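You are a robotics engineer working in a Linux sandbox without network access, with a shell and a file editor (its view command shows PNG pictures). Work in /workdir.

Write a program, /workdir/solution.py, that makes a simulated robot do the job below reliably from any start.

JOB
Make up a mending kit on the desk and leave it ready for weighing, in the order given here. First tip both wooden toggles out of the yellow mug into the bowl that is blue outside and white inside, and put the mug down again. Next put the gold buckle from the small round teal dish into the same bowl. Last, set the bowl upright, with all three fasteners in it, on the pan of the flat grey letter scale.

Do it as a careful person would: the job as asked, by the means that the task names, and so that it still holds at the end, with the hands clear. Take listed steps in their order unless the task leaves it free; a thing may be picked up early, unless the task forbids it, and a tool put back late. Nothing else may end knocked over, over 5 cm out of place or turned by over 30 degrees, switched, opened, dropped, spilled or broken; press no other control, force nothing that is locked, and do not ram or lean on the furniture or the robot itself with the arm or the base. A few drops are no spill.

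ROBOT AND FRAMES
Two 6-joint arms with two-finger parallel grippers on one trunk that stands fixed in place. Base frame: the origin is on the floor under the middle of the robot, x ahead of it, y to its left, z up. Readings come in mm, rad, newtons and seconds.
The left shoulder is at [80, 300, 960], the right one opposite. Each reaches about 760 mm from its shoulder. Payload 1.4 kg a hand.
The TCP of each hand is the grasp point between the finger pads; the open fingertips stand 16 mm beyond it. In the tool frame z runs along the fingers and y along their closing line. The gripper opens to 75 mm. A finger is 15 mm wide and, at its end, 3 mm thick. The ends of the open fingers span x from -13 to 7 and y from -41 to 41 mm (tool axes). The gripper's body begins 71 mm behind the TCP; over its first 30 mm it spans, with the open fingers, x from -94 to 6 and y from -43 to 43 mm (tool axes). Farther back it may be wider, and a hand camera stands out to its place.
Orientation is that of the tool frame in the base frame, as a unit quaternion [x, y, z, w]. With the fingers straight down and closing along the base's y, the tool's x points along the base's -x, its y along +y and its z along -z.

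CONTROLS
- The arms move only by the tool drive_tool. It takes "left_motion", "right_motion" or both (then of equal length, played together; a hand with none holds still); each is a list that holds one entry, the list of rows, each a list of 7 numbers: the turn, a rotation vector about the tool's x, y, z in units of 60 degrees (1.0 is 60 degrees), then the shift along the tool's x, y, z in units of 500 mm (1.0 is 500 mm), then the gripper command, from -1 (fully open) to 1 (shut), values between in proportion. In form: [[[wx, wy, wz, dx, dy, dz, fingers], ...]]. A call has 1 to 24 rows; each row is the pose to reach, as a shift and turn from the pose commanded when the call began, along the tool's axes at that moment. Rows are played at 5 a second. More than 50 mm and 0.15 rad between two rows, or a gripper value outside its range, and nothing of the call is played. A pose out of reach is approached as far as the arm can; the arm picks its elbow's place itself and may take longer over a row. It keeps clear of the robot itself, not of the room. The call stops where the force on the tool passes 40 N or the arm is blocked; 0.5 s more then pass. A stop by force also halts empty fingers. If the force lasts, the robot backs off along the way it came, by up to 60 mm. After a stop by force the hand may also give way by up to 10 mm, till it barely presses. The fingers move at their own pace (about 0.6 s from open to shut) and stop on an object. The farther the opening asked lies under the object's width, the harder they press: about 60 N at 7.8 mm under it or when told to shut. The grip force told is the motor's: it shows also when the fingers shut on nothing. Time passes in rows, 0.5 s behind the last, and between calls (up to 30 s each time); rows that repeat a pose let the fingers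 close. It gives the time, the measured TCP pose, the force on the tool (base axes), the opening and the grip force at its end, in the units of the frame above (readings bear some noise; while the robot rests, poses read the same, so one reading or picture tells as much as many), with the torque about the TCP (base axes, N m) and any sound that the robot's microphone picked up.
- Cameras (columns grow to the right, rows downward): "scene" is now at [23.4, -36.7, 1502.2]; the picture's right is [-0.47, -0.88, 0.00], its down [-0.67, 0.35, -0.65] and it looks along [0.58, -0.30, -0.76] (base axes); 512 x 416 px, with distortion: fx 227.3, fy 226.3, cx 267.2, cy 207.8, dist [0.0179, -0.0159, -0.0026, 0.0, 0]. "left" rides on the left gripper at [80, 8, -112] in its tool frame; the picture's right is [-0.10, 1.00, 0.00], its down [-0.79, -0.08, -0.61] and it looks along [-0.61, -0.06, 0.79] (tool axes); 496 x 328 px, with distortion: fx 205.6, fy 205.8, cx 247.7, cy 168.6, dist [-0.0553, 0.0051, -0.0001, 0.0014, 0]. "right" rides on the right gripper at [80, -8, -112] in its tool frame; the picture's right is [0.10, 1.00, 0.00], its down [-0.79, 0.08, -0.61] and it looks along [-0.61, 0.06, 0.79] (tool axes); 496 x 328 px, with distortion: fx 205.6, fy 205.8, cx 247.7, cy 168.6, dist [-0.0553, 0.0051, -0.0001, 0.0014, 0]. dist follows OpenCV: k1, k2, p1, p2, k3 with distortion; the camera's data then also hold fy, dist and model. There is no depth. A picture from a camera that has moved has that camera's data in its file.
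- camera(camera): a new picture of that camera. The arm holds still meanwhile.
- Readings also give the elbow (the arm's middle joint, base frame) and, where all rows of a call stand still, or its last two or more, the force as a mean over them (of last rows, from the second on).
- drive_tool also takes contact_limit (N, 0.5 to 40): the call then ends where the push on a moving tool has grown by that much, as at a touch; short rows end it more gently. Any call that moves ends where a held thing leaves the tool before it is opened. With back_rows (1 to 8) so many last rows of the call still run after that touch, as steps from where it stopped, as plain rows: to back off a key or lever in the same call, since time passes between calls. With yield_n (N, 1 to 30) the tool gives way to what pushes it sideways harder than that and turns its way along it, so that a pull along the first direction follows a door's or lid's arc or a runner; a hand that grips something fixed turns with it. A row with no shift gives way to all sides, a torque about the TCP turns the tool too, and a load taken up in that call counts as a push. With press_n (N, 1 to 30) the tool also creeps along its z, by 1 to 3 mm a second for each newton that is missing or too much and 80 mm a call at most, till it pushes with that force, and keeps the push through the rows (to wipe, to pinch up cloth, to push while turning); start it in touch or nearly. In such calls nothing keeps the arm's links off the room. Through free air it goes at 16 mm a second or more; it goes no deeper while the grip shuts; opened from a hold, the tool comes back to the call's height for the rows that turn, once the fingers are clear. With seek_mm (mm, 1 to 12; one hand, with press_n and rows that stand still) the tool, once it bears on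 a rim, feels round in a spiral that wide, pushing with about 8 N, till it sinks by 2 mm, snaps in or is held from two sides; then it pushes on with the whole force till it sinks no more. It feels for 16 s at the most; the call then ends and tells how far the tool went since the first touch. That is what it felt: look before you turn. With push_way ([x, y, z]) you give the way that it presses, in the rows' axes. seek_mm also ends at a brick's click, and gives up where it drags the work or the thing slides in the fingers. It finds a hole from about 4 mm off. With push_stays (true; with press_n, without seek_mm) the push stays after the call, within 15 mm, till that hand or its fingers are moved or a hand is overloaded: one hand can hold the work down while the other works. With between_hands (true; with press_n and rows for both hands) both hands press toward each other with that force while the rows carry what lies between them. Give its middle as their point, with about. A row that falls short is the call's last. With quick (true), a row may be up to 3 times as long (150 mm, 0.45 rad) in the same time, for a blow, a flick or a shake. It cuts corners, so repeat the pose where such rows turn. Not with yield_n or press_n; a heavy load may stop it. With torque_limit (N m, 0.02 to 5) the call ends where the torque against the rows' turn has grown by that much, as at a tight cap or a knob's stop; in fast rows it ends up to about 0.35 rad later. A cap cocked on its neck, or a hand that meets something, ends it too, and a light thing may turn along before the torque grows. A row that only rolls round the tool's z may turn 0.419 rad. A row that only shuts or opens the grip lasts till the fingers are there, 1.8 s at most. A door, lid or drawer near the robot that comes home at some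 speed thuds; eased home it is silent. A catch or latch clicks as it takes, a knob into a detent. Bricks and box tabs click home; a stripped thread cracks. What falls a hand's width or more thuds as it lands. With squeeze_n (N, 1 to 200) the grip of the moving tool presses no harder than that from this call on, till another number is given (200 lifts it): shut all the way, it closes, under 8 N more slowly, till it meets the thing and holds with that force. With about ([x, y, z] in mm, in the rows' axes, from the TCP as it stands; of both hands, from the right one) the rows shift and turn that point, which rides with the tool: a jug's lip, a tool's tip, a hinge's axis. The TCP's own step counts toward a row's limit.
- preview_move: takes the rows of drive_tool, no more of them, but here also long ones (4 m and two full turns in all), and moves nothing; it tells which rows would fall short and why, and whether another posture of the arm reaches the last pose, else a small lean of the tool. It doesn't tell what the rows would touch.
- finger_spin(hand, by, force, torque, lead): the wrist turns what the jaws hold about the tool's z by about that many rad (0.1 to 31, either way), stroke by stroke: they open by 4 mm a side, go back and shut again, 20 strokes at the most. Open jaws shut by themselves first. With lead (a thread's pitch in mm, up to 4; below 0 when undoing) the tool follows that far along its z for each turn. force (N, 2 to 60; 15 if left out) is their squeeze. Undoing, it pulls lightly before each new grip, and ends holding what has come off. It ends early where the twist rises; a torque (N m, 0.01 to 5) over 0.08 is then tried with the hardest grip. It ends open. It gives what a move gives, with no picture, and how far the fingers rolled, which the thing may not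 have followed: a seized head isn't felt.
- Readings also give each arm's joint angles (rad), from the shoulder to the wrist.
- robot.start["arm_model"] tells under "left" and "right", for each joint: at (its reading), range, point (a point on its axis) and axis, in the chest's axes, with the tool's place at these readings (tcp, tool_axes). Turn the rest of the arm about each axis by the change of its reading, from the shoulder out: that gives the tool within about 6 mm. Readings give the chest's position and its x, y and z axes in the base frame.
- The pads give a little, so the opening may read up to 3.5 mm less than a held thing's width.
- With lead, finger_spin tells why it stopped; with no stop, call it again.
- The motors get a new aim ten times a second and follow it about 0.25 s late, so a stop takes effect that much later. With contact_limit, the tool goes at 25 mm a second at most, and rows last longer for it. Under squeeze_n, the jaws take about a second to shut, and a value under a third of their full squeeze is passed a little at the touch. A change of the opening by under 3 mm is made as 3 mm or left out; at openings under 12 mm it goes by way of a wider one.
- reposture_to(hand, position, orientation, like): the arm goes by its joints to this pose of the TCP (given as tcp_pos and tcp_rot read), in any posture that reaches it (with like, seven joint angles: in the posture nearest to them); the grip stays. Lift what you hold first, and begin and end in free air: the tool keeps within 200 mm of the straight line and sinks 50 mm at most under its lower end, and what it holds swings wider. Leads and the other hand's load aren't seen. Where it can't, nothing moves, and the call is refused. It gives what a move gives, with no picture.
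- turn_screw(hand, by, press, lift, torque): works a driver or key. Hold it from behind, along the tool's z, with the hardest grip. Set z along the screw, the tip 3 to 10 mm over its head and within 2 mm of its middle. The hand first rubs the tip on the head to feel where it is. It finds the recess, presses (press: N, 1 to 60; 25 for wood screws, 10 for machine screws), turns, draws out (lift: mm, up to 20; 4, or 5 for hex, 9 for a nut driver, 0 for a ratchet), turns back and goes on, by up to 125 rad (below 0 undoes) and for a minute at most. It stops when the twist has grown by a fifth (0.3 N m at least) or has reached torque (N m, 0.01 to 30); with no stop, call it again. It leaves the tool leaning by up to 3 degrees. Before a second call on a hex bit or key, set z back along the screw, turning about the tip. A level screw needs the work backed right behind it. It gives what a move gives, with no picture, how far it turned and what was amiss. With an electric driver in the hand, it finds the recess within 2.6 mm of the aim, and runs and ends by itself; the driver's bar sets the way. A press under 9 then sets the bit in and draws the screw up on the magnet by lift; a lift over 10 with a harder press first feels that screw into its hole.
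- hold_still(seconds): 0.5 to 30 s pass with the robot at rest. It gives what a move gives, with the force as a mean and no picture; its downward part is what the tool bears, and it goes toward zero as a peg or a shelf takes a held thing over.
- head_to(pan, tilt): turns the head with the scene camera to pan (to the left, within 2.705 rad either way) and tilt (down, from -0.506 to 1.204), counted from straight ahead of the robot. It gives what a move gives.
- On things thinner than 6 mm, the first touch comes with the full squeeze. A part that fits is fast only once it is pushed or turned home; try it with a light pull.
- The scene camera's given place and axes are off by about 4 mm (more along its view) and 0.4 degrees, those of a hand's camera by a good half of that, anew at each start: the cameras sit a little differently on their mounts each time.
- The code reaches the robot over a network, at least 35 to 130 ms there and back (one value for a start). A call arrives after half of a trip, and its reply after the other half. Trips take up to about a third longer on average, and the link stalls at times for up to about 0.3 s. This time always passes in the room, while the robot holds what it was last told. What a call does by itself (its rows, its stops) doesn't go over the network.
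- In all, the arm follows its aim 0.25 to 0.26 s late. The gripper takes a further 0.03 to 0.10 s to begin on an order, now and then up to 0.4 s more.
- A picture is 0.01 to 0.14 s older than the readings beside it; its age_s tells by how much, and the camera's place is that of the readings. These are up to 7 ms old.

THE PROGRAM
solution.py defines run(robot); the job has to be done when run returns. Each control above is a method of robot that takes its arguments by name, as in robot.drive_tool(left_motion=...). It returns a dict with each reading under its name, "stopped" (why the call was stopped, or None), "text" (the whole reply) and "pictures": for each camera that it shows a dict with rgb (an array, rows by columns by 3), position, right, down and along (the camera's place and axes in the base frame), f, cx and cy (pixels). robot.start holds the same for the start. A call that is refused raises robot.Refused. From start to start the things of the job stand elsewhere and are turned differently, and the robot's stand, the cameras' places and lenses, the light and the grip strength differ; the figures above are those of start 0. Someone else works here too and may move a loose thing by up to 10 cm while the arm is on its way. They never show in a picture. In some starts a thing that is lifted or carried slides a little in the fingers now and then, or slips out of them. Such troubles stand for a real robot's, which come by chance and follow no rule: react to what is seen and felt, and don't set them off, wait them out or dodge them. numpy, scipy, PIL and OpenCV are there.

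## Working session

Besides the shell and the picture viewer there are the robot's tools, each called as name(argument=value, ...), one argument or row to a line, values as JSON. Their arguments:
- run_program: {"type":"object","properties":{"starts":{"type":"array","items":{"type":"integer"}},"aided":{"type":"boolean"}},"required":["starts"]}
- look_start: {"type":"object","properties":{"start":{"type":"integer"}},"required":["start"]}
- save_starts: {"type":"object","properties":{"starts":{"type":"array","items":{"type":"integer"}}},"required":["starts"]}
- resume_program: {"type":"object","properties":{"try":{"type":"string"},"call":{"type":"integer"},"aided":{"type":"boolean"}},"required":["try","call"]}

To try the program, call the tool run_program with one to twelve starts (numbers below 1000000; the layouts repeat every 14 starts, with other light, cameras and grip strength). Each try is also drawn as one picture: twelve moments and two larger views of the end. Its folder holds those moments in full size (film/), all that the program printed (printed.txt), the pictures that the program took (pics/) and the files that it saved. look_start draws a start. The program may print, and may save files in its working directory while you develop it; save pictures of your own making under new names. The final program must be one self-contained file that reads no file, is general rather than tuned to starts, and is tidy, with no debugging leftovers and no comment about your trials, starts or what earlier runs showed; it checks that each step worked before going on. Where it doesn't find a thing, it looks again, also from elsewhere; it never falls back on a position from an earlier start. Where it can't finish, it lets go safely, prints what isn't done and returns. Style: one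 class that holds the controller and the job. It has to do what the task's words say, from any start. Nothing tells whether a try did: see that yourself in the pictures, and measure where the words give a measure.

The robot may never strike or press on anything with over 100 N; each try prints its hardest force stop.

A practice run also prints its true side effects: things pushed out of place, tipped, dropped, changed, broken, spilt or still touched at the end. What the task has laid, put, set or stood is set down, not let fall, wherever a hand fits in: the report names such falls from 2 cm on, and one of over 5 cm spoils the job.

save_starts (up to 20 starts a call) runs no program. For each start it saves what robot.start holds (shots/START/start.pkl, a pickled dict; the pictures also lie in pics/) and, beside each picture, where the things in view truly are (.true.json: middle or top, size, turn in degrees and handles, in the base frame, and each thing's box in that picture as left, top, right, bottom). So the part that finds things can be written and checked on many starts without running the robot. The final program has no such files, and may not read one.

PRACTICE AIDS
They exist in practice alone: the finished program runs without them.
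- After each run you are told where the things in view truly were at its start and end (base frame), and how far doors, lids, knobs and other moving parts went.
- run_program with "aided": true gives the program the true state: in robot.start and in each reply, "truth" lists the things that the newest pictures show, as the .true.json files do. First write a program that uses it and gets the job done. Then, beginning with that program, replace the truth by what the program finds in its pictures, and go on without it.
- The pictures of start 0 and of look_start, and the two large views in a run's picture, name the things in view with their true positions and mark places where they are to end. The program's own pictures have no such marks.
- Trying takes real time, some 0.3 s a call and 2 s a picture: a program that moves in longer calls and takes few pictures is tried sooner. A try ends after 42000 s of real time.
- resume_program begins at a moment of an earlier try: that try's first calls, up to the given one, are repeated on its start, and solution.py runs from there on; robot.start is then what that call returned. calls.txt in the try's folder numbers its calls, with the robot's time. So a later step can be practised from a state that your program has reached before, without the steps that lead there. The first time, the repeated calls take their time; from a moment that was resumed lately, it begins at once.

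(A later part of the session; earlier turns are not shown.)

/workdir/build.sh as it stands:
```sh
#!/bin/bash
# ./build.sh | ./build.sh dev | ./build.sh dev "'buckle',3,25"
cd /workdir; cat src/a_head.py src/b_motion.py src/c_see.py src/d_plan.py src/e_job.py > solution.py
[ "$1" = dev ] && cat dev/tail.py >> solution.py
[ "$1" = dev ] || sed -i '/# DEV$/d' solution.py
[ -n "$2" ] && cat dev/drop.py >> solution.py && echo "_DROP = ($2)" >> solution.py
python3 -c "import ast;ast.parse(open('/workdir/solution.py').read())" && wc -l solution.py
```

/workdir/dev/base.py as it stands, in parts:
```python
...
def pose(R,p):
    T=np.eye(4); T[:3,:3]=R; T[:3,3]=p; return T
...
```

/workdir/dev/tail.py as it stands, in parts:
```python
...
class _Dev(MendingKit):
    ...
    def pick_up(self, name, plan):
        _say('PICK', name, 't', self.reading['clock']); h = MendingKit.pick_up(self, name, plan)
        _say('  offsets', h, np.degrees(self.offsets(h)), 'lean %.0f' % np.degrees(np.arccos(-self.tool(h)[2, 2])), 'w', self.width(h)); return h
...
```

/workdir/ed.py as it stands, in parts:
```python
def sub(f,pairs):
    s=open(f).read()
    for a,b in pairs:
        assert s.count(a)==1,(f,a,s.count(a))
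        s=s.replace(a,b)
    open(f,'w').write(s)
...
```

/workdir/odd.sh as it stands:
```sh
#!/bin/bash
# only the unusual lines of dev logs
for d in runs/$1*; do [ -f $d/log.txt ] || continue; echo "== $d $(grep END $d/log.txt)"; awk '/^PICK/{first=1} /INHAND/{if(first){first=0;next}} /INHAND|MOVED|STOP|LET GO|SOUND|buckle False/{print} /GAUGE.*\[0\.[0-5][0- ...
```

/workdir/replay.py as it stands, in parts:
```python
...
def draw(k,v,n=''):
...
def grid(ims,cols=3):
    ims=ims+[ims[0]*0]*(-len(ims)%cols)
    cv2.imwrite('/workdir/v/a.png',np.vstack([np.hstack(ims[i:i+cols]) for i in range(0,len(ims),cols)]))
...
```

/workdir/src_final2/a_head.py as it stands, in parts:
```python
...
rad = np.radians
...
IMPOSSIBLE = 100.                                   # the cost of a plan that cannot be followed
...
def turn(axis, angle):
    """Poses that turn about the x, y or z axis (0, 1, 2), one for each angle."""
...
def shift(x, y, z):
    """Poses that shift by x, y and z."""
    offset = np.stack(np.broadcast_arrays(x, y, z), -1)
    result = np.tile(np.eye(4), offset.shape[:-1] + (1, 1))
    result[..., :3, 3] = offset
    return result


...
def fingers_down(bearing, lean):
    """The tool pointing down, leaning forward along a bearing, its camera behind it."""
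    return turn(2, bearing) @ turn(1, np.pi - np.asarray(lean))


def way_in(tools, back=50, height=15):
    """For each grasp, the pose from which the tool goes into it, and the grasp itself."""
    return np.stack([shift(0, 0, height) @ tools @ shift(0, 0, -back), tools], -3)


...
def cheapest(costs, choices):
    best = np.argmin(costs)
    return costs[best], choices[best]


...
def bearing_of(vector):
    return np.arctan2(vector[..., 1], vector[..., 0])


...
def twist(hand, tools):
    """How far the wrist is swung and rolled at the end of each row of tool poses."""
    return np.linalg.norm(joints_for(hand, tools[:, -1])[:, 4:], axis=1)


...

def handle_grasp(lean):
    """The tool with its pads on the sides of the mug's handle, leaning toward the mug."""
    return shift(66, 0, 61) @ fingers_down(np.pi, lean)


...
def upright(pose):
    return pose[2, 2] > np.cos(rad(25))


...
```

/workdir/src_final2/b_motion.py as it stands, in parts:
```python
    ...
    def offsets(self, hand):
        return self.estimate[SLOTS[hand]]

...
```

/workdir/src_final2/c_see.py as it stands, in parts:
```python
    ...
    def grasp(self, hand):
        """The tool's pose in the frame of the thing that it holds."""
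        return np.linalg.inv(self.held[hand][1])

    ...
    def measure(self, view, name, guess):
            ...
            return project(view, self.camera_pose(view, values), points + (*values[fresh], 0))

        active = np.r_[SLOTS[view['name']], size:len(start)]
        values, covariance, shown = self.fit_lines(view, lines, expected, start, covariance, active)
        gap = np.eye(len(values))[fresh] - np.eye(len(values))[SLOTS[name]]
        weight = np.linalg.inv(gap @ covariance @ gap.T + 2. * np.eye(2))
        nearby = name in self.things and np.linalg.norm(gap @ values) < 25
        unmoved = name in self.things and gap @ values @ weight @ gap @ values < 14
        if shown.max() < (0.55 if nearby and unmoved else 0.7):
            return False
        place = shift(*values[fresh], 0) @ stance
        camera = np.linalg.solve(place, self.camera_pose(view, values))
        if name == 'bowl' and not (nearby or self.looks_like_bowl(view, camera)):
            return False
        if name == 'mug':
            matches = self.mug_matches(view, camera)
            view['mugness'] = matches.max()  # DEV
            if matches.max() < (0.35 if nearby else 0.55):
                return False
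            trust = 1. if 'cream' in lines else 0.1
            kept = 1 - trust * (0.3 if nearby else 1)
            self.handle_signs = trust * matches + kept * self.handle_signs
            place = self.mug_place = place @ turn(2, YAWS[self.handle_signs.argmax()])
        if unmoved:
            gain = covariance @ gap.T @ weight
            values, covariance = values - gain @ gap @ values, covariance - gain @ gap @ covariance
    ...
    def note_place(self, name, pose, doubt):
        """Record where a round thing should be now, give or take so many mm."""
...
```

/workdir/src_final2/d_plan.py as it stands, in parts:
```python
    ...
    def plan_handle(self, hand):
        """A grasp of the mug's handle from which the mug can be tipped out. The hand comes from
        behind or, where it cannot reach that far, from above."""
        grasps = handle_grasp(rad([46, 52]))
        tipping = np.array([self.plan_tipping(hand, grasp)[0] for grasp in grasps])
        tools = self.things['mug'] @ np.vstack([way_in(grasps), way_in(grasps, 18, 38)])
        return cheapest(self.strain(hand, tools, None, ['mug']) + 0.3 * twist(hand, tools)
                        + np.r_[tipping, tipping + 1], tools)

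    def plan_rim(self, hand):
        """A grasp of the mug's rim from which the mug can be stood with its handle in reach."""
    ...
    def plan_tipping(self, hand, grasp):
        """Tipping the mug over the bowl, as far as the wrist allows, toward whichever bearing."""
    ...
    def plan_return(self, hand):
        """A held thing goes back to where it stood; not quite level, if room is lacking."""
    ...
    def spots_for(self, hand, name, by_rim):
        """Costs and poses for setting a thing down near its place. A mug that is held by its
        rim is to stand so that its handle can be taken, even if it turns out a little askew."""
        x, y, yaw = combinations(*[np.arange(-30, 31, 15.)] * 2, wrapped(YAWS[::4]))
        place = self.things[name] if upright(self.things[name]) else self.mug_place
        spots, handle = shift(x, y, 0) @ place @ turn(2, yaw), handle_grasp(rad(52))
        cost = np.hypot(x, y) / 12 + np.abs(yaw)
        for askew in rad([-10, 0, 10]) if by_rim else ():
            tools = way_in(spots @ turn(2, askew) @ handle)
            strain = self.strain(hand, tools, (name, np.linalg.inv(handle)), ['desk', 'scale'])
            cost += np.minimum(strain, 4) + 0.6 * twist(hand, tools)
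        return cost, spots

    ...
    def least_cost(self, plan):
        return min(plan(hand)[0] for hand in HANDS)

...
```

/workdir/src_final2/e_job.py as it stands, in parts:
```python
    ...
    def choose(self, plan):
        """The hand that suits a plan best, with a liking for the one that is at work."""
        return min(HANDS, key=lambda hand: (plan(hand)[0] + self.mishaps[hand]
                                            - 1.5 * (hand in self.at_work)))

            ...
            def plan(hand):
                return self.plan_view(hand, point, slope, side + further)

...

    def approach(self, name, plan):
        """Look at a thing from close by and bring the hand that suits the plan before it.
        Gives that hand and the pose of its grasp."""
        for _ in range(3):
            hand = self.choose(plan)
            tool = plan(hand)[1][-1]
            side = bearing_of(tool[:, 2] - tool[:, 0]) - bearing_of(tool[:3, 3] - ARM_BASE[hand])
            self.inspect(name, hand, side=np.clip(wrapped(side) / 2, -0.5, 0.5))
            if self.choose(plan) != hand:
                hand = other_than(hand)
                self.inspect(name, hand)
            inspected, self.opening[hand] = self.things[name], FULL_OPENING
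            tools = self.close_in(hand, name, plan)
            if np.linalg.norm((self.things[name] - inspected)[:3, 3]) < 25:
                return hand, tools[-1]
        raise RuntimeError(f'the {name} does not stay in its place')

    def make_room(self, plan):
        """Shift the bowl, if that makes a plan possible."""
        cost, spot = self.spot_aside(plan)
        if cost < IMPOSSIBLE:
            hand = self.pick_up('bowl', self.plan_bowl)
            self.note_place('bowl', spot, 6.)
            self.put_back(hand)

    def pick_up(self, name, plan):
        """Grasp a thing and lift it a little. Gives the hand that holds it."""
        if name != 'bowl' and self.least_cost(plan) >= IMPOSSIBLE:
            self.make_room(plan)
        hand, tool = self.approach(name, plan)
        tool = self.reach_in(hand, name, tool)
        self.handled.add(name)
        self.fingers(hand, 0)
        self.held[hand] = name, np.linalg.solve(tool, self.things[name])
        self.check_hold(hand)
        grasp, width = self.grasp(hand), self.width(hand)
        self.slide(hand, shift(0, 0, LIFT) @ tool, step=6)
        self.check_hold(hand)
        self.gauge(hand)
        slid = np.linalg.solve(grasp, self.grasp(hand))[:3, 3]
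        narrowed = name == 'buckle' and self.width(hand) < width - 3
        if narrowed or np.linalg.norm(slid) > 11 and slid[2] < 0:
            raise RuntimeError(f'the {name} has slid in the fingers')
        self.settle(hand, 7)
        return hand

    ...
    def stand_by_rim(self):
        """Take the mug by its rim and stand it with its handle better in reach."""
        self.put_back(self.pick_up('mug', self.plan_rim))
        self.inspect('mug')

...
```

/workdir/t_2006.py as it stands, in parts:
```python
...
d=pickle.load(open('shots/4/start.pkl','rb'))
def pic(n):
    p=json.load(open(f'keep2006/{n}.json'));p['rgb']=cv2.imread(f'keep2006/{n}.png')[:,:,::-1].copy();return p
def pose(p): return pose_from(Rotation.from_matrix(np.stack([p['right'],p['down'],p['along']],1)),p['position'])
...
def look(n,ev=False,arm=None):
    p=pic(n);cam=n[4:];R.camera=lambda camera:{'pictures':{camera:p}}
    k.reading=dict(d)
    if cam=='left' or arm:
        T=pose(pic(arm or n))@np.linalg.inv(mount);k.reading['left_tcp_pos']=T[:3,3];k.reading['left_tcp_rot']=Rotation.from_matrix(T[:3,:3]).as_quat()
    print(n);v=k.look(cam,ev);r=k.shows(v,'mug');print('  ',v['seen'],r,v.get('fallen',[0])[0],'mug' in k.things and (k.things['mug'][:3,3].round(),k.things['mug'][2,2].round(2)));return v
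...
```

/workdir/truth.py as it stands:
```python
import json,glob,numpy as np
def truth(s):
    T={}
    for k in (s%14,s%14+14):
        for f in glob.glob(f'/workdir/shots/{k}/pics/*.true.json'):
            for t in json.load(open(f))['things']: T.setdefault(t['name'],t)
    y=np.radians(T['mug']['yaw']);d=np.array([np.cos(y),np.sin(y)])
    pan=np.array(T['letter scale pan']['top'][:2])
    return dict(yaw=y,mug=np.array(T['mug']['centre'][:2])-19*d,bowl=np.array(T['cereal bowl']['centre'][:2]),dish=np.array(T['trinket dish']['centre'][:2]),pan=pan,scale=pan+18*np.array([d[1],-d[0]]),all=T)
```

run_program(
  starts=[2006],
  aided=true,
)

```text
start 2006: the program ran to its end; ended at 211 s after 130 calls; force stops 0; side effects: none; picture: runs/045_start2006/film.png
truly, at the start (base frame, mm): mug middle [669.0, 262.0, 807.0], turned -89.0 degrees; cereal bowl middle [490.0, 250.0, 794.0], turned 135.0 degrees; belt buckle middle [268.0, 271.0, 766.0], turned -89.0 degrees; letter scale pan top [581.0, 488.0, 778.0], turned -89.0 degrees; trinket dish middle [268.0, 271.0, 771.0], turned -89.0 degrees; stitch selector middle [97.0, 483.0, 965.0], turned to 0.0 degrees (shut 0.0, open 70.0); handwheel middle [164.0, 559.0, 975.0], turned to -0.0 degrees (shut 0.0, open 360.0); letter scale tare button middle [479.0, 431.0, 779.0], slid to -0.0 (shut 0.0, open 2.0); winder spindle middle [92.0, 557.0, 1033.0], turned to 0.0 degrees (shut 0.0, open 360.0); sewing machine middle [-43.0, 554.0, 926.0], turned 1.0 degrees; letter scale middle [564.0, 488.0, 769.0], turned -89.0 degrees; stapler middle [399.0, 684.0, 776.0], turned -79.0 degrees; stapler arm middle [399.0, 683.0, 801.0], turned to -0.0 degrees (shut 0.0, open 9.0)
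truly, at the end (base frame, mm): mug middle [661.0, 240.0, 807.0], turned -137.0 degrees; cereal bowl middle [592.0, 487.0, 812.0], turned -154.0 degrees; wooden toggle middle [574.0, 481.0, 793.0], turned 151.0 degrees; wooden toggle middle [586.0, 502.0, 791.0], turned 55.0 degrees; belt buckle middle [608.0, 487.0, 788.0], turned 3.0 degrees; letter scale pan top [581.0, 488.0, 778.0], turned -89.0 degrees; trinket dish middle [267.0, 273.0, 771.0], turned -89.0 degrees; handwheel middle [164.0, 559.0, 975.0], turned to -0.0 degrees (shut 0.0, open 360.0); letter scale middle [564.0, 488.0, 769.0], turned -89.0 degrees; winder spindle middle [92.0, 557.0, 1033.0], turned to 0.0 degrees (shut 0.0, open 360.0); stapler middle [399.0, 684.0, 776.0], turned -79.0 degrees; stapler arm middle [399.0, 683.0, 801.0], turned to -0.0 degrees (shut 0.0, open 9.0); sewing machine middle [-43.0, 554.0, 926.0], turned 1.0 degrees
truly, parts that move: stitch selector turns from 0 (shut) to 70 (open) degrees: 0 at the start, 0 to 0 on the way, 0 at the end; handwheel turns from 0 (shut) to 360 (open) degrees: -0 at the start, -0 to -0 on the way, -0 at the end; letter scale tare button slides from 0 (shut) to 2 (open) mm: -0 at the start, -0 to -0 on the way, -0 at the end; winder spindle turns from 0 (shut) to 360 (open) degrees: 0 at the start, 0 to 0 on the way, 0 at the end; stapler arm turns from 0 (shut) to 9 (open) degrees: -0 at the start, -0 to -0 on the way, -0 at the end; charger contact 1 slides from 0 (shut) to 4 (open) mm: -0 at the start, -0 to -0 on the way, -0 at the end; charger contact 2 slides from 0 (shut) to 4 (open) mm: -0 at the start, -0 to -0 on the way, -0 at the end; charger contact 3 slides from 0 (shut) to 4 (open) mm: -0 at the start, -0 to -0 on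 the way, -0 at the end
The mending kit stands on the scale.
```

```bash
cd /workdir && ./build.sh && ./odd.sh 045; rm -rf keep2006b; cp -r runs/044_start2006/pics keep2006b; ls keep2006b/*.png | xargs -n1 basename | tr '\n' ' ' | sed 's/.png//g'; head -c 600 runs/044_start2006/calls.txt; python3 - <<'EOF'
import cv2,glob,numpy as np
ims=[]
for f in sorted(glob.glob('keep2006b/*_scene.png')):
    im=cv2.imread(f)[130:280,230:380];im=cv2.resize(im,(190,190),interpolation=cv2.INTER_CUBIC);im=np.clip(im*1.4,0,255).astype(np.uint8)
    cv2.putText(im,f[10:13],(2,14),0,.5,(0,255,255),1);ims.append(im)
ims+=[ims[0]*0]*(-len(ims)%8)
cv2.imwrite('v/a.png',np.vstack([np.hstack(ims[i:i+8]) for i in range(0,len(ims),8)]))
EOF
```

```text
1630 solution.py
== runs/045_start2006 END t 211.2 calls 130
LET GO 124
  contents (546,0) (560,416)
000_left 000_right 000_scene 001_scene 007_left 011_scene 012_left 018_left 025_left 037_left 040_left 042_scene 043_left 051_scene 056_left 058_left 061_left 064_left 074_scene 079_left 081_left 084_left 086_left 096_scene 100_left 103_left 105_left 108_left 117_scene 121_left 124_left 126_left 129_left 138_scene 143_right 146_right 148_right 156_left 163_scene 164_left 169_left 172_left 178_scene 179_left 189_left 198_left 199_scene 201_left 204_left 208_scene 209_left 222_scene 229_left 231_left 234_scene 235_left 241_left 243_scene 244_left 253_scene 254_scene 256_scene 261_left 1 0.1 s camera
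2 3.3 s drive_tool
3 4.3 s drive_tool
4 7.3 s drive_tool
5 10.3 s drive_tool
6 10.3 s camera
7 12.9 s drive_tool
8 13.9 s drive_tool
9 14.0 s camera
10 14.2 s camera
11 15.3 s drive_tool
12 16.5 s drive_tool
13 18.9 s drive_tool
14 19.9 s drive_tool
15 19.9 s camera
16 21.0 s drive_tool
17 22.0 s drive_tool
18 23.0 s drive_tool
19 24.6 s drive_tool
20 26.4 s drive_tool
21 26.4 s camera
22 31.0 s drive_tool
23 35.4 s drive_tool
24 39.8 s drive_tool
25 40.8 s drive_tool
26 42.2 s drive_tool
27 43.4 s drive_tool
28 45.5 s drive_tool
29 48.0 s drive_tool
30 48.0 s camera
31 53.1 s d
```

View /workdir/v/a.png

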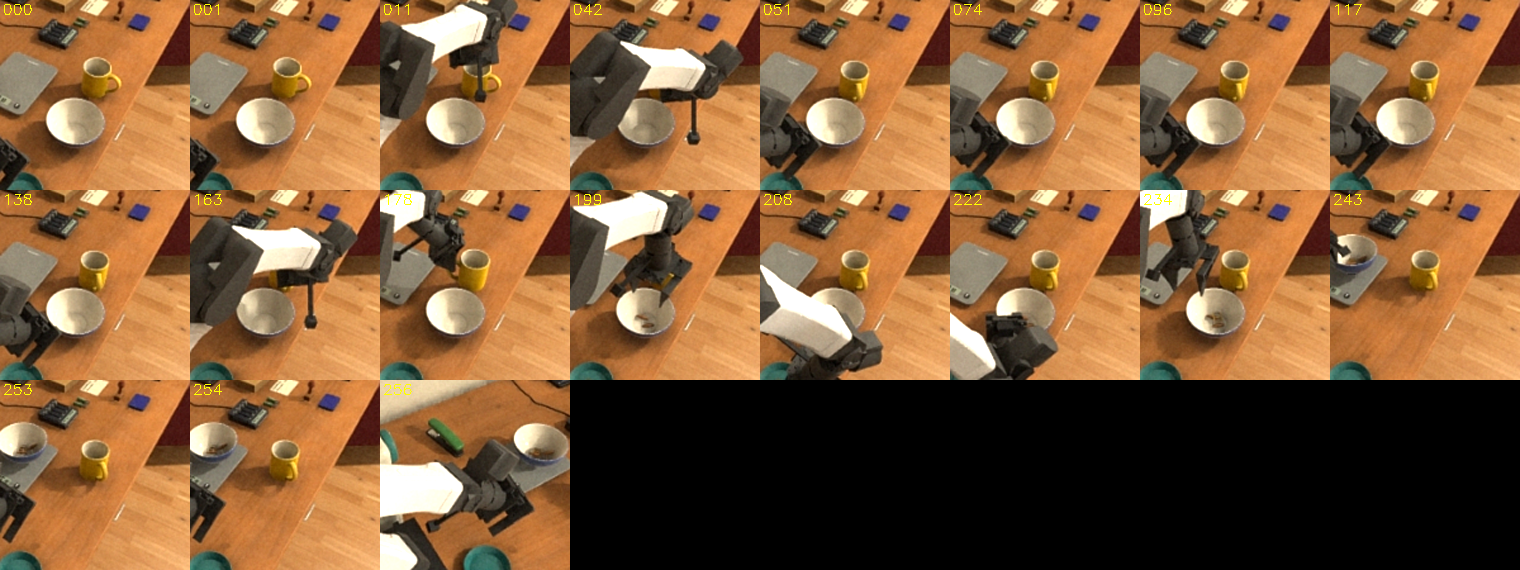

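```bash
cd /workdir && sed -i "s/def pic(n):/import os\nD=os.environ.get('D','keep2006')\ndef pic(n):/; s/f'keep2006\/{n}/f'{D}\/{n}/g" t_2006.py && cat > t_2006d.py <<'EOF'
from t_2006 import *
ims=[]
def st():
    print('      mug',k.things['mug'][:2,3].round(),np.degrees(bearing_of(k.things['mug'][:,0])).round(),'bowl',k.things['bowl'][:2,3].round(),'off',np.degrees(k.offsets('left')).round(1),'handle %.1f rim %.1f'%(k.plan_handle('left')[0],k.plan_rim('left')[0]))
look('001_scene',True);look('007_left');look('012_left');look('018_left');st()
k.note_place('mug',shift(665,275,760)@turn(2,rad(-135)),6.);k.handled={'mug'}
for n in '037_left 040_left 043_left 051_scene 056_left 058_left 061_left 064_left 156_left 164_left'.split():
    v=look(n);st()
    if n[:3] in('037','040','043','064','156','164'):ims.append(draw(k,v,n)[:330])
grid(ims)
EOF
D=keep2006b python3 t_2006d.py | cut -c1-170
```

```text
001_scene
   guess [662. 284.] fit [1.] mugness 0.7757828 True
   {'bowl', 'scale', 'mug', 'dish'} True 0 (array([663., 283., 760.]), np.float64(1.0))
007_left
   guess [663. 283.] fit [0.85 0.76] mugness 0.90503854 True
   {'mug'} True 0 (array([690., 283., 760.]), np.float64(1.0))
012_left
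   guess [690. 283.] fit [0.88 0.69] mugness 0.9181449 True
   {'mug'} True 0 (array([687., 281., 760.]), np.float64(1.0))
018_left
   guess [687. 281.] fit [0.74] mugness 0.8962502 True
   {'mug'} True 0 (array([686., 281., 760.]), np.float64(1.0))
      mug [686. 281.] -84.0 bowl [507. 248.] off [ 1.1  0.3  0.6 -4.2  1.5 -0.5] handle 112.9 rim 11.0
037_left
   guess [665. 275.] fit [0.85 0.74] mugness 0.9203173 True
   {'mug'} True 0 (array([677., 276., 760.]), np.float64(1.0))
      mug [677. 276.] -136.0 bowl [506. 247.] off [ 0.9 -0.3  1.1 -4.7  2.1 -0.9] handle 6.7 rim 7.1
040_left
   guess [677. 276.] fit [0.86 0.64] mugness 0.9283795 True
   {'bowl', 'mug'} True 0 (array([676., 276., 760.]), np.float64(1.0))
      mug [676. 276.] -140.0 bowl [508. 247.] off [ 0.7 -0.4  1.1 -4.3  2.1  0.4] handle 10.7 rim 6.3
043_left
   guess [676. 276.] fit [0.51] mugness None False
   {'bowl'} False 0 (array([676., 275., 760.]), np.float64(1.0))
      mug [676. 275.] -140.0 bowl [507. 247.] off [ 1.6 -0.3  0.9 -4.4  3.9  0.4] handle 7.9 rim 6.2
051_scene
   guess [676. 275.] fit [1.] mugness 0.7726558 True
   {'dish', 'bowl', 'mug', 'scale'} True 0 (array([673., 280., 760.]), np.float64(1.0))
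      mug [673. 280.] -140.0 bowl [508. 246.] off [ 1.5 -0.   0.4 -3.7  3.6 -0.4] handle 108.7 rim 5.6
056_left
   guess [673. 280.] fit [0.56 0.42] mugness 0.8829252 True
   {'bowl', 'mug'} True 0 (array([675., 280., 760.]), np.float64(1.0))
      mug [675. 280.] -138.0 bowl [506. 246.] off [ 1.8  0.1 -0.4 -2.7  3.7 -0.7] handle 8.2 rim 6.2
058_left
   guess [675. 280.] fit [0.35 0.74] mugness 0.8303462 True
   {'bowl', 'mug'} True 0 (array([673., 280., 760.]), np.float64(1.0))
      mug [673. 280.] -138.0 bowl [507. 247.] off [ 1.2  0.2 -0.7 -2.3  2.8 -0.9] handle 8.2 rim 5.7
061_left
   guess [673. 280.] fit [0.71 0.6 ] mugness 0.9586243 True
   {'bowl', 'mug'} True 0 (array([672., 280., 760.]), np.float64(1.0))
      mug [672. 280.] -138.0 bowl [506. 247.] off [ 1.7  0.5 -1.1 -2.7  2.8 -0.7] handle 8.1 rim 5.6
064_left
   guess [672. 280.] fit [0.81 0.67] mugness 0.9387096 True
   {'mug'} True 0 (array([674., 280., 760.]), np.float64(1.0))
      mug [674. 280.] -140.0 bowl [507. 247.] off [ 1.   0.8 -1.1 -2.7  2.2  0.4] handle 108.9 rim 5.7
156_left
   guess [674. 280.] fit [0.85 0.68] mugness 0.9356453 True
   {'mug'} True 0 (array([675., 279., 760.]), np.float64(1.0))
      mug [675. 279.] -140.0 bowl [507. 247.] off [ 1.1  0.8 -1.1 -2.9  2.   0.5] handle 108.9 rim 6.0
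164_left
   guess [675. 279.] fit [0.71] mugness 0.8967029 True
   {'bowl', 'mug'} True 0 (array([675., 278., 760.]), np.float64(1.0))
      mug [675. 278.] -140.0 bowl [508. 249.] off [ 1.2  1.5 -1.4 -3.1  2.4  1.5] handle 10.8 rim 6.0
```

View /workdir/v/a.png

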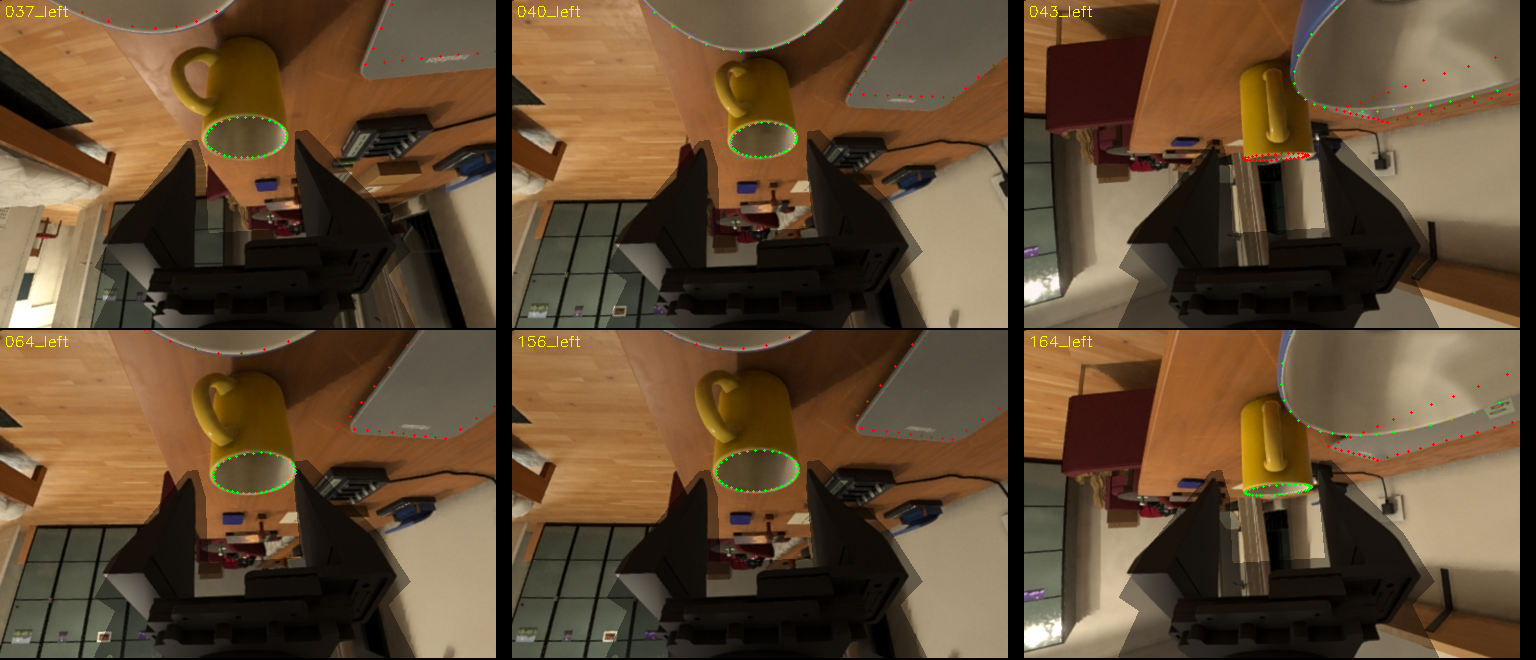

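```bash
cd /workdir && cat > t_2006e.py <<'EOF'
from t_2006 import *
import io,contextlib
with contextlib.redirect_stdout(io.StringIO()):
    look('001_scene',True);look('007_left');look('012_left');look('018_left')
m=k.things['mug'].copy();c,t=k.plan_rim('left');k.held['left']=('mug',np.linalg.solve(t[-1],m))
c,t=k.plan_return('left');p=t[-1]@k.held['left'][1];print('from',m[:2,3],'to',p[:2,3],np.degrees(bearing_of(p[:,0])),c);k.held['left']=None
Y=np.arange(-180,-84,6);print(' '*10,' '.join('%4d'%y for y in Y))
for dx,dy in((-15,0),(0,0),(15,0),(30,0),(0,-30),(0,30),(-30,-30),(30,-30)):
    row=[]
    for y in Y:
        k.things['mug']=shift(m[0,3]+dx,m[1,3]+dy,760)@turn(2,rad(y));t0=time.time();row.append(k.plan_handle('left')[0])
    print('%4d %4d '%(dx,dy),' '.join('   -' if r>=100 else '%4.1f'%r for r in row))
print(time.time()-t0)
EOF
D=keep2006b python3 t_2006e.py; grep -E "look|GAUGE|PICK" runs/045_start2006/log.txt | head -16 | cut -c1-140; cat t_mock.py | head -70
```

```text
from [686.3  281.47] to [686.3  266.47] -140.0 9.351307067049209
           -180 -174 -168 -162 -156 -150 -144 -138 -132 -126 -120 -114 -108 -102  -96  -90
 -15    0     -    -    -    -    -    -    -  8.4  7.0  6.4    -    -    -    -    -    -
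   0    0     -    -    -    -    -    -    -  7.9  6.0  6.6    -    -    -    -    -    -
  15    0     -    -    -    -    -    -    -  7.1  5.9    -    -    -    -    -    -    -
  30    0     -    -    -    -    -    -    -  6.4  6.9    -    -    -    -    -    -    -
   0  -30     -    -    -    -    -    -  6.7  6.4  6.3    -    -    -    -    -    -    -
   0   30     -    -    -    -    -    -    -    -    -  5.8    -    -    -    -    -    -
 -30  -30     -    -    -    -    -    -    -    -    -  7.8    -    -    -    -    -    -
  30  -30     -    -    -    -    -  8.6  6.3  6.3    -    -    -    -    -    -    -    -
0.3664860725402832
#1 look scene: bowl[-3. -0.] dish[-2.  1.] mug[-6.  2.]+5deg scale[-1. -2.] (scale 0.79) (mugness 0.78)
PICK mug t 0.0
#6 look left: mug[22.  2.]+5deg (mugness 0.90)
#8 look scene: bowl[19. -2.] dish[17. -1.] (scale 0.15)
#9 look left: mug[19. -0.]+5deg (mugness 0.92)
#14 look left: mug[18. -0.]+5deg (mugness 0.90)
#18 GAUGE [2. 2. 5.] [4. 0. 3.] tcp at [-33. -22.  76.] [0.72] tilt 1 true 0
#29 look left: bowl[15. -2.] mug[20.  1.]+5deg (mugness 0.91)
PICK mug t 49.2
#31 look left: mug[20.  1.]+3deg (mugness 0.93)
#33 look scene: bowl[15. -3.] dish[14. -1.] (scale 0.71)
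#34 look left: mug[19. -0.]+3deg (mugness 0.95)
#38 look left: mug[18. -0.]+3deg (mugness 0.96)
#43 GAUGE [ 0.  0. -2.] [-2.  0. -2.] tcp at [68. -0. 62.] [0.91] tilt 0 true 0
#47 look scene: dish[13.  1.] scale[21. -2.] (scale 0.86)
#48 GAUGE [ 2.  0. -1.] [ 0. -1.  0.] tcp at [69. -0. 61.] [0.91] tilt 1 true 1
# kinematic dry run: perfect robot, perfect sight; checks planning code paths
import sys,pickle,time,numpy as np,cv2,types
exec(''.join(open(f'src/{f}.py').read() for f in('a_head','b_motion','c_see','d_plan','e_job')))
from truth import truth
np.set_printoptions(precision=0,suppress=True,linewidth=200)
class Mock:
    Refused=type('Refused',(Exception,),{})
    def __init__(s,d): s.start=d;s.r={k:v for k,v in d.items() if k!='pictures'};s.n=0;s.rows=0;s.worst=1e9
    def reposture_to(s,**kw): return s.r
    def drive_tool(s,**kw):
        for h in HANDS:
            if h+'_motion' in kw:
                rows=np.array(kw[h+'_motion'][0]);assert 1<=len(rows)<=24
                T0=pose_from(Rotation.from_quat(s.r[h+'_tcp_rot']),s.r[h+'_tcp_pos']) if not hasattr(s,h) else getattr(s,h)
                for r in rows:
                    T=T0@pose_from(Rotation.from_rotvec(r[:3]*rad(60)),r[3:6]*500);q=joints_for(h,T)
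                    q=q+s.k.sag(h,q,s.k.held[h]); s.trace.append((h,q,s.k.held[h]))
                setattr(s,h,T);T=tool_at(h,q);s.r=dict(s.r);s.r[h+'_tcp_pos']=T[:3,3];s.r[h+'_tcp_rot']=Rotation.from_matrix(T[:3,:3]).as_quat()
                s.r[h+'_gripper_width']=max((1-rows[-1,6])*37.5,13);s.n+=1;s.rows+=len(rows)
        s.r['stopped']=None;s.r['text']='';return s.r
class K(MendingKit):
    def look(s,camera,everywhere=False): return dict(name=camera,seen={'mug','bowl','dish','scale','buckle'})
    def find_buckle(s,v): return True
    def gauge(s,h): pass
    def touch_down(s,h): s.slide(h,shift(0,0,-7)@s.aimed_tool(h))
    def plan_upending(s,h):
        c,t=MendingKit.plan_upending(s,h);c2,t2=s.plan_laying(h);L=lambda t:np.degrees(np.arccos(-t[...,2,2])).round();s.o+=f' (grasp {np.degrees(np.arcsin(-s.tool(h)[2,0])):.0f} up {c:.0f} {L(t)} z{t[0,2,3]-760:.0f} lay {L(t2)})';return c,t
    def close_in(s,h,n,p):
        t=MendingKit.close_in(s,h,n,p)
        if s.held[h] and s.held[h][0]=='mug':
            m=t@s.held[h][1];s.o+=' {tip cost %.1f tilt %.0f lipz %.0f way %.0f}'%(p(h)[0],np.degrees(np.arccos(m[-1][2,2])),carried(m[-1],ring(39,95))[:,2].min()-760,np.linalg.norm((m[0]-s.things['mug'])[:2,3]))
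        return t
    def bowl_contents(s,v): return 2,True
    def pick_up(s,n,p):
        h=MendingKit.pick_up(s,n,p);s.o+=f' {n}:{h}';return h
    def travel(s,h,g):
        s.robot.trace.clear();MendingKit.travel(s,h,g)
        tr=s.robot.trace;gap=min(s.clearance(h,q,l) for h,q,l in tr[3:]) if len(tr)>3 else 99;m=min(s.margin(h,q,l) for h,q,l in tr)
        top=max([(tool_at(h,q)@l[1])[2,3] for h,q,l in tr if l]+[0])
        s.o+=f' [{gap:.0f},{np.degrees(m):.0f}'+(f',z{top-760:.0f},n{len(tr)}' if top else '')+']'
def kit(s):
    d=pickle.load(open(f'shots/{s}/start.pkl','rb'));t=truth(s);R=Mock(d);R.trace=[]
    k=K(R);R.k=k;k.o=''
    k.things=dict(mug=shift(*t['mug'],DESK)@turn(2,t['yaw']),bowl=shift(*t['bowl'],DESK),dish=shift(*t['dish'],DESK),scale=shift(*t['scale'],778)@turn(2,t['yaw']+np.pi/2))
    b=t['all']['belt buckle'];k.things['buckle']=shift(*b['centre'][:2],764)@turn(2,rad(b['yaw']));return k
if __name__=='__main__':
  for s in range(14):
    k=kit(s);t0=time.time();k.run();print(s,k.o,k.robot.n,k.robot.rows,f'{time.time()-t0:.1f}s')
```

```bash
cd /workdir && python3 t_mock.py > mock_old.txt; python3 - <<'EOF'
from ed import sub
sub('src/a_head.py',[('''def handle_grasp(lean):
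    """The tool with its pads on the sides of the mug's handle, leaning toward the mug."""
    return shift(66, 0, 61) @ fingers_down(np.pi, lean)
''','''def handle_ways():
    """Ways into two grasps with the pads on the sides of the mug's handle, leaning toward the
    mug: first from behind, then from above."""
    grasps = shift(66, 0, 61) @ fingers_down(np.pi, rad([46, 52]))
    return np.vstack([way_in(grasps), way_in(grasps, 18, 38)])
''')])
sub('src/d_plan.py',[("""        grasps = handle_grasp(rad([46, 52]))
        tipping = np.array([self.plan_tipping(hand, grasp)[0] for grasp in grasps])
        tools = self.things['mug'] @ np.vstack([way_in(grasps), way_in(grasps, 18, 38)])
        return cheapest(self.strain(hand, tools, None, ['mug']) + 0.3 * twist(hand, tools)
                        + np.r_[tipping, tipping + 1], tools)
""","""        mug, ways = self.things['mug'], handle_ways()
        tipping = np.array([self.plan_tipping(hand, grasp)[0] for grasp in ways[:2, -1]])
        tools = mug @ ways
        return cheapest(self.strain(hand, tools, None, ['mug']) + 0.3 * twist(hand, tools)
                        + np.r_[tipping, tipping + 1] + IMPOSSIBLE * (not upright(mug)), tools)
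"""),
("""        spots, handle = shift(x, y, 0) @ place @ turn(2, yaw), handle_grasp(rad(52))
        cost = np.hypot(x, y) / 12 + np.abs(yaw)
        for askew in rad([-10, 0, 10]) if by_rim else ():
            tools = way_in(spots @ turn(2, askew) @ handle)
            strain = self.strain(hand, tools, (name, np.linalg.inv(handle)), ['desk', 'scale'])
            cost += np.minimum(strain, 4) + 0.6 * twist(hand, tools)
""","""        spots = shift(x, y, 0) @ place @ turn(2, yaw)
        cost = np.hypot(x, y) / 12 + np.abs(yaw)
        for askew in rad([-7, 0, 7]) if by_rim else ():
            turned = (spots @ turn(2, askew))[:, None]
            strains = [self.strain(hand, turned @ way, (name, np.linalg.inv(way[-1])),
                                   ['desk', 'scale']) for way in handle_ways()]
            cost += np.min(strains, 0, initial=7) + 0.6 * twist(hand, turned @ handle_ways()[-1])
""")])
sub('src/e_job.py',[('''    def approach(self, name, plan):
        """Look at a thing from close by and bring the hand that suits the plan before it.
        Gives that hand and the pose of its grasp."""
        for _ in range(3):
            hand = self.choose(plan)
''','''    def approach(self, name, plan, remedies):
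        """Look at a thing from close by and bring the hand that suits the plan before it. While
        no hand can follow the plan, use up the remedies. Gives the hand and its grasp's pose."""
        for _ in range(3 + len(remedies)):
            while remedies and self.least_cost(plan) >= IMPOSSIBLE:
                remedies.pop(0)()
            hand = self.choose(plan)
'''),
("""            inspected, self.opening[hand] =""","""            if remedies and plan(hand)[0] >= IMPOSSIBLE:
                continue
            inspected, self.opening[hand] ="""),
('''    def pick_up(self, name, plan):
        """Grasp a thing and lift it a little. Gives the hand that holds it."""
        if name != 'bowl' and self.least_cost(plan) >= IMPOSSIBLE:
            self.make_room(plan)
        hand, tool = self.approach(name, plan)
''','''    def pick_up(self, name, plan, *remedies):
        """Grasp a thing and lift it a little. Gives the hand that holds it."""
        last_resort = [lambda: self.make_room(plan)] * (name != 'bowl')
        hand, tool = self.approach(name, plan, [*remedies, *last_resort])
'''),
("""        for _ in range(3):
            if upright(self.things['mug']) and self.least_cost(self.plan_handle) < IMPOSSIBLE:
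                break
            self.stand_by_rim()
        hand = self.pick_up('mug', self.plan_handle)
""","""        hand = self.pick_up('mug', self.plan_handle, *[self.stand_by_rim] * 3)
""")])
sub('dev/tail.py',[("def pick_up(self, name, plan):","def pick_up(self, name, plan, *a):"),("MendingKit.pick_up(self, name, plan)","MendingKit.pick_up(self, name, plan, *a)")])
sub('t_mock.py',[("def pick_up(s,n,p):","def pick_up(s,n,p,*a):"),("MendingKit.pick_up(s,n,p)","MendingKit.pick_up(s,n,p,*a)")])
EOF
grep -n "handle_grasp\|pick_up" src/*.py dev/*.py t_moved.py | cut -c1-140; D=keep2006b python3 t_2006e.py | head -1; python3 t_mock.py > mock_new.txt; for f in mock_old.txt mock_new.txt; do grep -v "^The mend" $f | sed -E 's/\[[^]]*\]//g; s/\([^)]*\)//g; s/  +/ /g' | cut -c1-150; done
```

```text
src/e_job.py:160:            hand = self.pick_up('bowl', self.plan_bowl)
src/e_job.py:164:    def pick_up(self, name, plan, *remedies):
src/e_job.py:278:        hand = self.pick_up('mug', self.plan_handle, *[self.stand_by_rim] * 3)
src/e_job.py:287:        self.put_back(self.pick_up('mug', self.plan_rim))
src/e_job.py:296:        hand = self.pick_up('buckle', self.plan_buckle)
src/e_job.py:307:        hand = self.pick_up('bowl', self.plan_bowl)
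dev/b1.py:1:hand = k.pick_up('buckle', k.plan_buckle)
dev/exp1.py:7:        hand = self.pick_up('buckle', self.plan_buckle)
dev/exp2.py:11:            hand = self.pick_up('buckle', self.plan_buckle)
dev/tail.py:72:    def pick_up(self, name, plan, *a):
dev/tail.py:73:        _say('PICK', name, 't', self.reading['clock']); h = MendingKit.pick_up(self, name, plan, *a)
from [686.3  281.47] to [671.3  266.47] -132.00000000000009 6.126130676205444
0 mug:right {tip cost 3.0 tilt 132 lipz 60 way 68} buckle:right bowl:right 88 472 5.9s
1 mug:right {tip cost 4.1 tilt 132 lipz 60 way 43} buckle:left bowl:left 92 500 5.7s
2 mug:right {tip cost 4.0 tilt 132 lipz 60 way 101} buckle:left bowl:left 90 514 5.6s
3 mug:right {tip cost 3.8 tilt 132 lipz 60 way 63} buckle:left bowl:right 90 522 5.1s
4 mug:left mug:left {tip cost 5.4 tilt 132 lipz 60 way 39} buckle:left bowl:left 121 645 8.1s
5 mug:right {tip cost 3.3 tilt 132 lipz 60 way 75} buckle:right bowl:right 94 488 5.9s
6 mug:right {tip cost 4.2 tilt 132 lipz 77 way 27} buckle:left bowl:right 98 550 5.7s
7 mug:right {tip cost 4.2 tilt 132 lipz 60 way 104} buckle:left bowl:left 98 519 5.7s
8 mug:right {tip cost 4.0 tilt 132 lipz 60 way 22} buckle:right bowl:right 87 497 5.5s
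9 mug:right {tip cost 4.7 tilt 132 lipz 77 way 22} buckle:right bowl:left 87 476 5.0s
10 mug:right {tip cost 4.4 tilt 132 lipz 60 way 50} buckle:left bowl:right 91 552 6.0s
11 mug:right {tip cost 3.4 tilt 132 lipz 60 way 72} buckle:left bowl:right 97 504 5.5s
12 mug:right {tip cost 4.6 tilt 132 lipz 77 way 28} buckle:left bowl:left 90 475 5.0s
13 mug:left {tip cost 3.4 tilt 132 lipz 60 way 104} buckle:left bowl:right 92 513 5.8s
0 mug:right {tip cost 3.0 tilt 132 lipz 60 way 68} buckle:right bowl:right 88 472 5.5s
1 mug:right {tip cost 4.1 tilt 132 lipz 60 way 43} buckle:left bowl:left 92 500 4.9s
2 mug:right {tip cost 4.0 tilt 132 lipz 60 way 101} buckle:left bowl:left 90 514 5.2s
3 mug:right {tip cost 3.8 tilt 132 lipz 60 way 63} buckle:left bowl:right 90 522 4.9s
4 mug:left mug:left {tip cost 4.9 tilt 132 lipz 60 way 26} buckle:left bowl:left 120 679 8.6s
5 mug:right {tip cost 3.3 tilt 132 lipz 60 way 75} buckle:right bowl:right 94 488 5.1s
6 mug:right {tip cost 4.2 tilt 132 lipz 77 way 27} buckle:left bowl:right 98 550 5.6s
7 mug:right {tip cost 4.2 tilt 132 lipz 60 way 104} buckle:left bowl:left 98 519 5.5s
8 mug:right {tip cost 4.0 tilt 132 lipz 60 way 22} buckle:right bowl:right 87 497 5.3s
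9 mug:right {tip cost 4.7 tilt 132 lipz 77 way 22} buckle:right bowl:left 87 476 4.8s
10 mug:right {tip cost 4.4 tilt 132 lipz 60 way 50} buckle:left bowl:right 91 552 5.8s
11 mug:right {tip cost 3.4 tilt 132 lipz 60 way 72} buckle:left bowl:right 97 504 4.8s
12 mug:right {tip cost 4.6 tilt 132 lipz 77 way 28} buckle:left bowl:left 90 475 4.4s
13 mug:left {tip cost 3.4 tilt 132 lipz 60 way 104} buckle:left bowl:right 92 513 5.2s
```

```bash
cd /workdir && python3 - <<'EOF'
from ed import sub
sub('src/c_see.py',[("""        if shown.max() < (0.55 if nearby and unmoved else 0.7):
            return False
""","""        lacking = (0.55 if nearby and unmoved else 0.7) - shown.max()
        if lacking > (0.15 if name == 'mug' else 0):
            return False
"""),
("            if matches.max() < (0.35 if nearby else 0.55):","            if matches.max() < (0.8 if lacking > 0 else 0.35 if nearby else 0.55):")])
EOF
python3 t_mug.py new2.pkl 023 029 032 033 035 037 038 041 042; python3 - <<'EOF'
import pickle,numpy as np
a,b=(pickle.load(open(f,'rb')) for f in('new.pkl','new2.pkl'))
for k in b:
    if b[k][0]!=a[k][0]:print(*k,np.round(b[k][1][-1][:2],2),b[k][2] and np.round(b[k][2]))
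EOF
D=keep2006b python3 t_2006d.py | grep -A3 043_left | cut -c1-170; cat t_moved.py | head -30
```

```text
scene 476 fit [0.56 0.84 0.93 0.97 1.  ] mugness [0.77 0.8  0.81 0.84 0.87]
   err [ 6.34 18.61 22.73 23.96] yaw [ 4.  7. 21. 42.] tilted 0
hand 537 fit [0.48 0.59 0.65 0.74 0.81] mugness [0.62 0.81 0.87 0.92 0.94]
   err [ 7.22 20.02 23.71 36.07] yaw [ 3.    5.    8.64 13.  ] tilted 0
023_start115 68 right [0.47 0.97] [7. 0. 0.]
023_start131 88 right [0.53 0.95] [10.  5.  0.]
029_start164 36 right [0.47 0.95] [6. 1. 0.]
029_start164 73 right [0.41 0.96] [4. 3. 0.]
029_start165 84 right [0.44 0.93] [2. 4. 0.]
032_start173 34 right [0.5  0.87] [7. 1. 0.]
033_start186 74 left [0.53 0.9 ] [20.  3.  0.]
033_start186 110 left [0.54 0.9 ] [21.  3.  0.]
035_start201 38 scene [0.41 0.81] [5. 2. 0.]
035_start201 120 scene [0.47 0.86] [2. 4. 0.]
035_start201 126 right [0.47 0.94] [3. 4. 0.]
035_start228 45 left [0.65 0.88] [23.  3.  0.]
038_start213 64 left [0.5  0.85] [7. 7. 0.]
041_start1012 140 left [0.41 0.92] [16.  4.  0.]
042_start304 39 scene [0.47 0.87] [10. 13.  0.]
042_start305 38 scene [0.5  0.84] [2. 0. 0.]
042_start305 65 right [0.53 0.96] [3. 4. 0.]
042_start311 65 left [0.5  0.87] [6. 8. 0.]
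043_left
   guess [676. 276.] fit [0.51] mugness 0.8655967 True
   {'bowl', 'mug'} True 0 (array([674., 275., 760.]), np.float64(1.0))
      mug [674. 275.] -140.0 bowl [508. 247.] off [ 1.7  0.4  0.6 -5.4  3.4  1.6] handle 8.2 rim 5.1
import os;os.environ['OMP_NUM_THREADS']=os.environ['OPENBLAS_NUM_THREADS']='1'
from t_mock import *
import io,multiprocessing as mp
def job(a):
    s,n,ang=a;k=kit(s);M=shift(90*np.cos(rad(ang)),90*np.sin(rad(ang)),0)
    k.things[n]=M@k.things[n]
    if n=='dish':k.things['buckle']=M@k.things['buckle']
    pts=outline(n) if n!='dish' else ring(54,10)
    if k.distance(carried(k.things[n],pts),{'mug','bowl','dish','scale'}-{n}).min()<8:return a,None
    k.mug_place=k.things['mug'];f=io.StringIO()
    with contextlib.redirect_stdout(f):
        try:k.run()
        except Exception as e:print('CRASH',repr(e))
    return a,f.getvalue()
if __name__=='__main__':
    A=[(s,n,ang+s*7) for s in range(14) for n in('mug','bowl','dish') for ang in range(0,360,90)]
    R=[r for r in mp.Pool().map(job,A,1) if r[1]]
    print(len(R),'cases')
    for a,o in R:
        if not o.startswith('The mend'):print(a,o.splitlines()[0][:60],'...',o.splitlines()[-1][:45])
```

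```bash
cd /workdir && ./build.sh dev && timeout 570 python3 t_moved.py
```

```text
1750 solution.py
132 cases
(12, 'mug', 354) Trouble: the right hand cannot get at the mug ... The mending kit stands on the scale.
```

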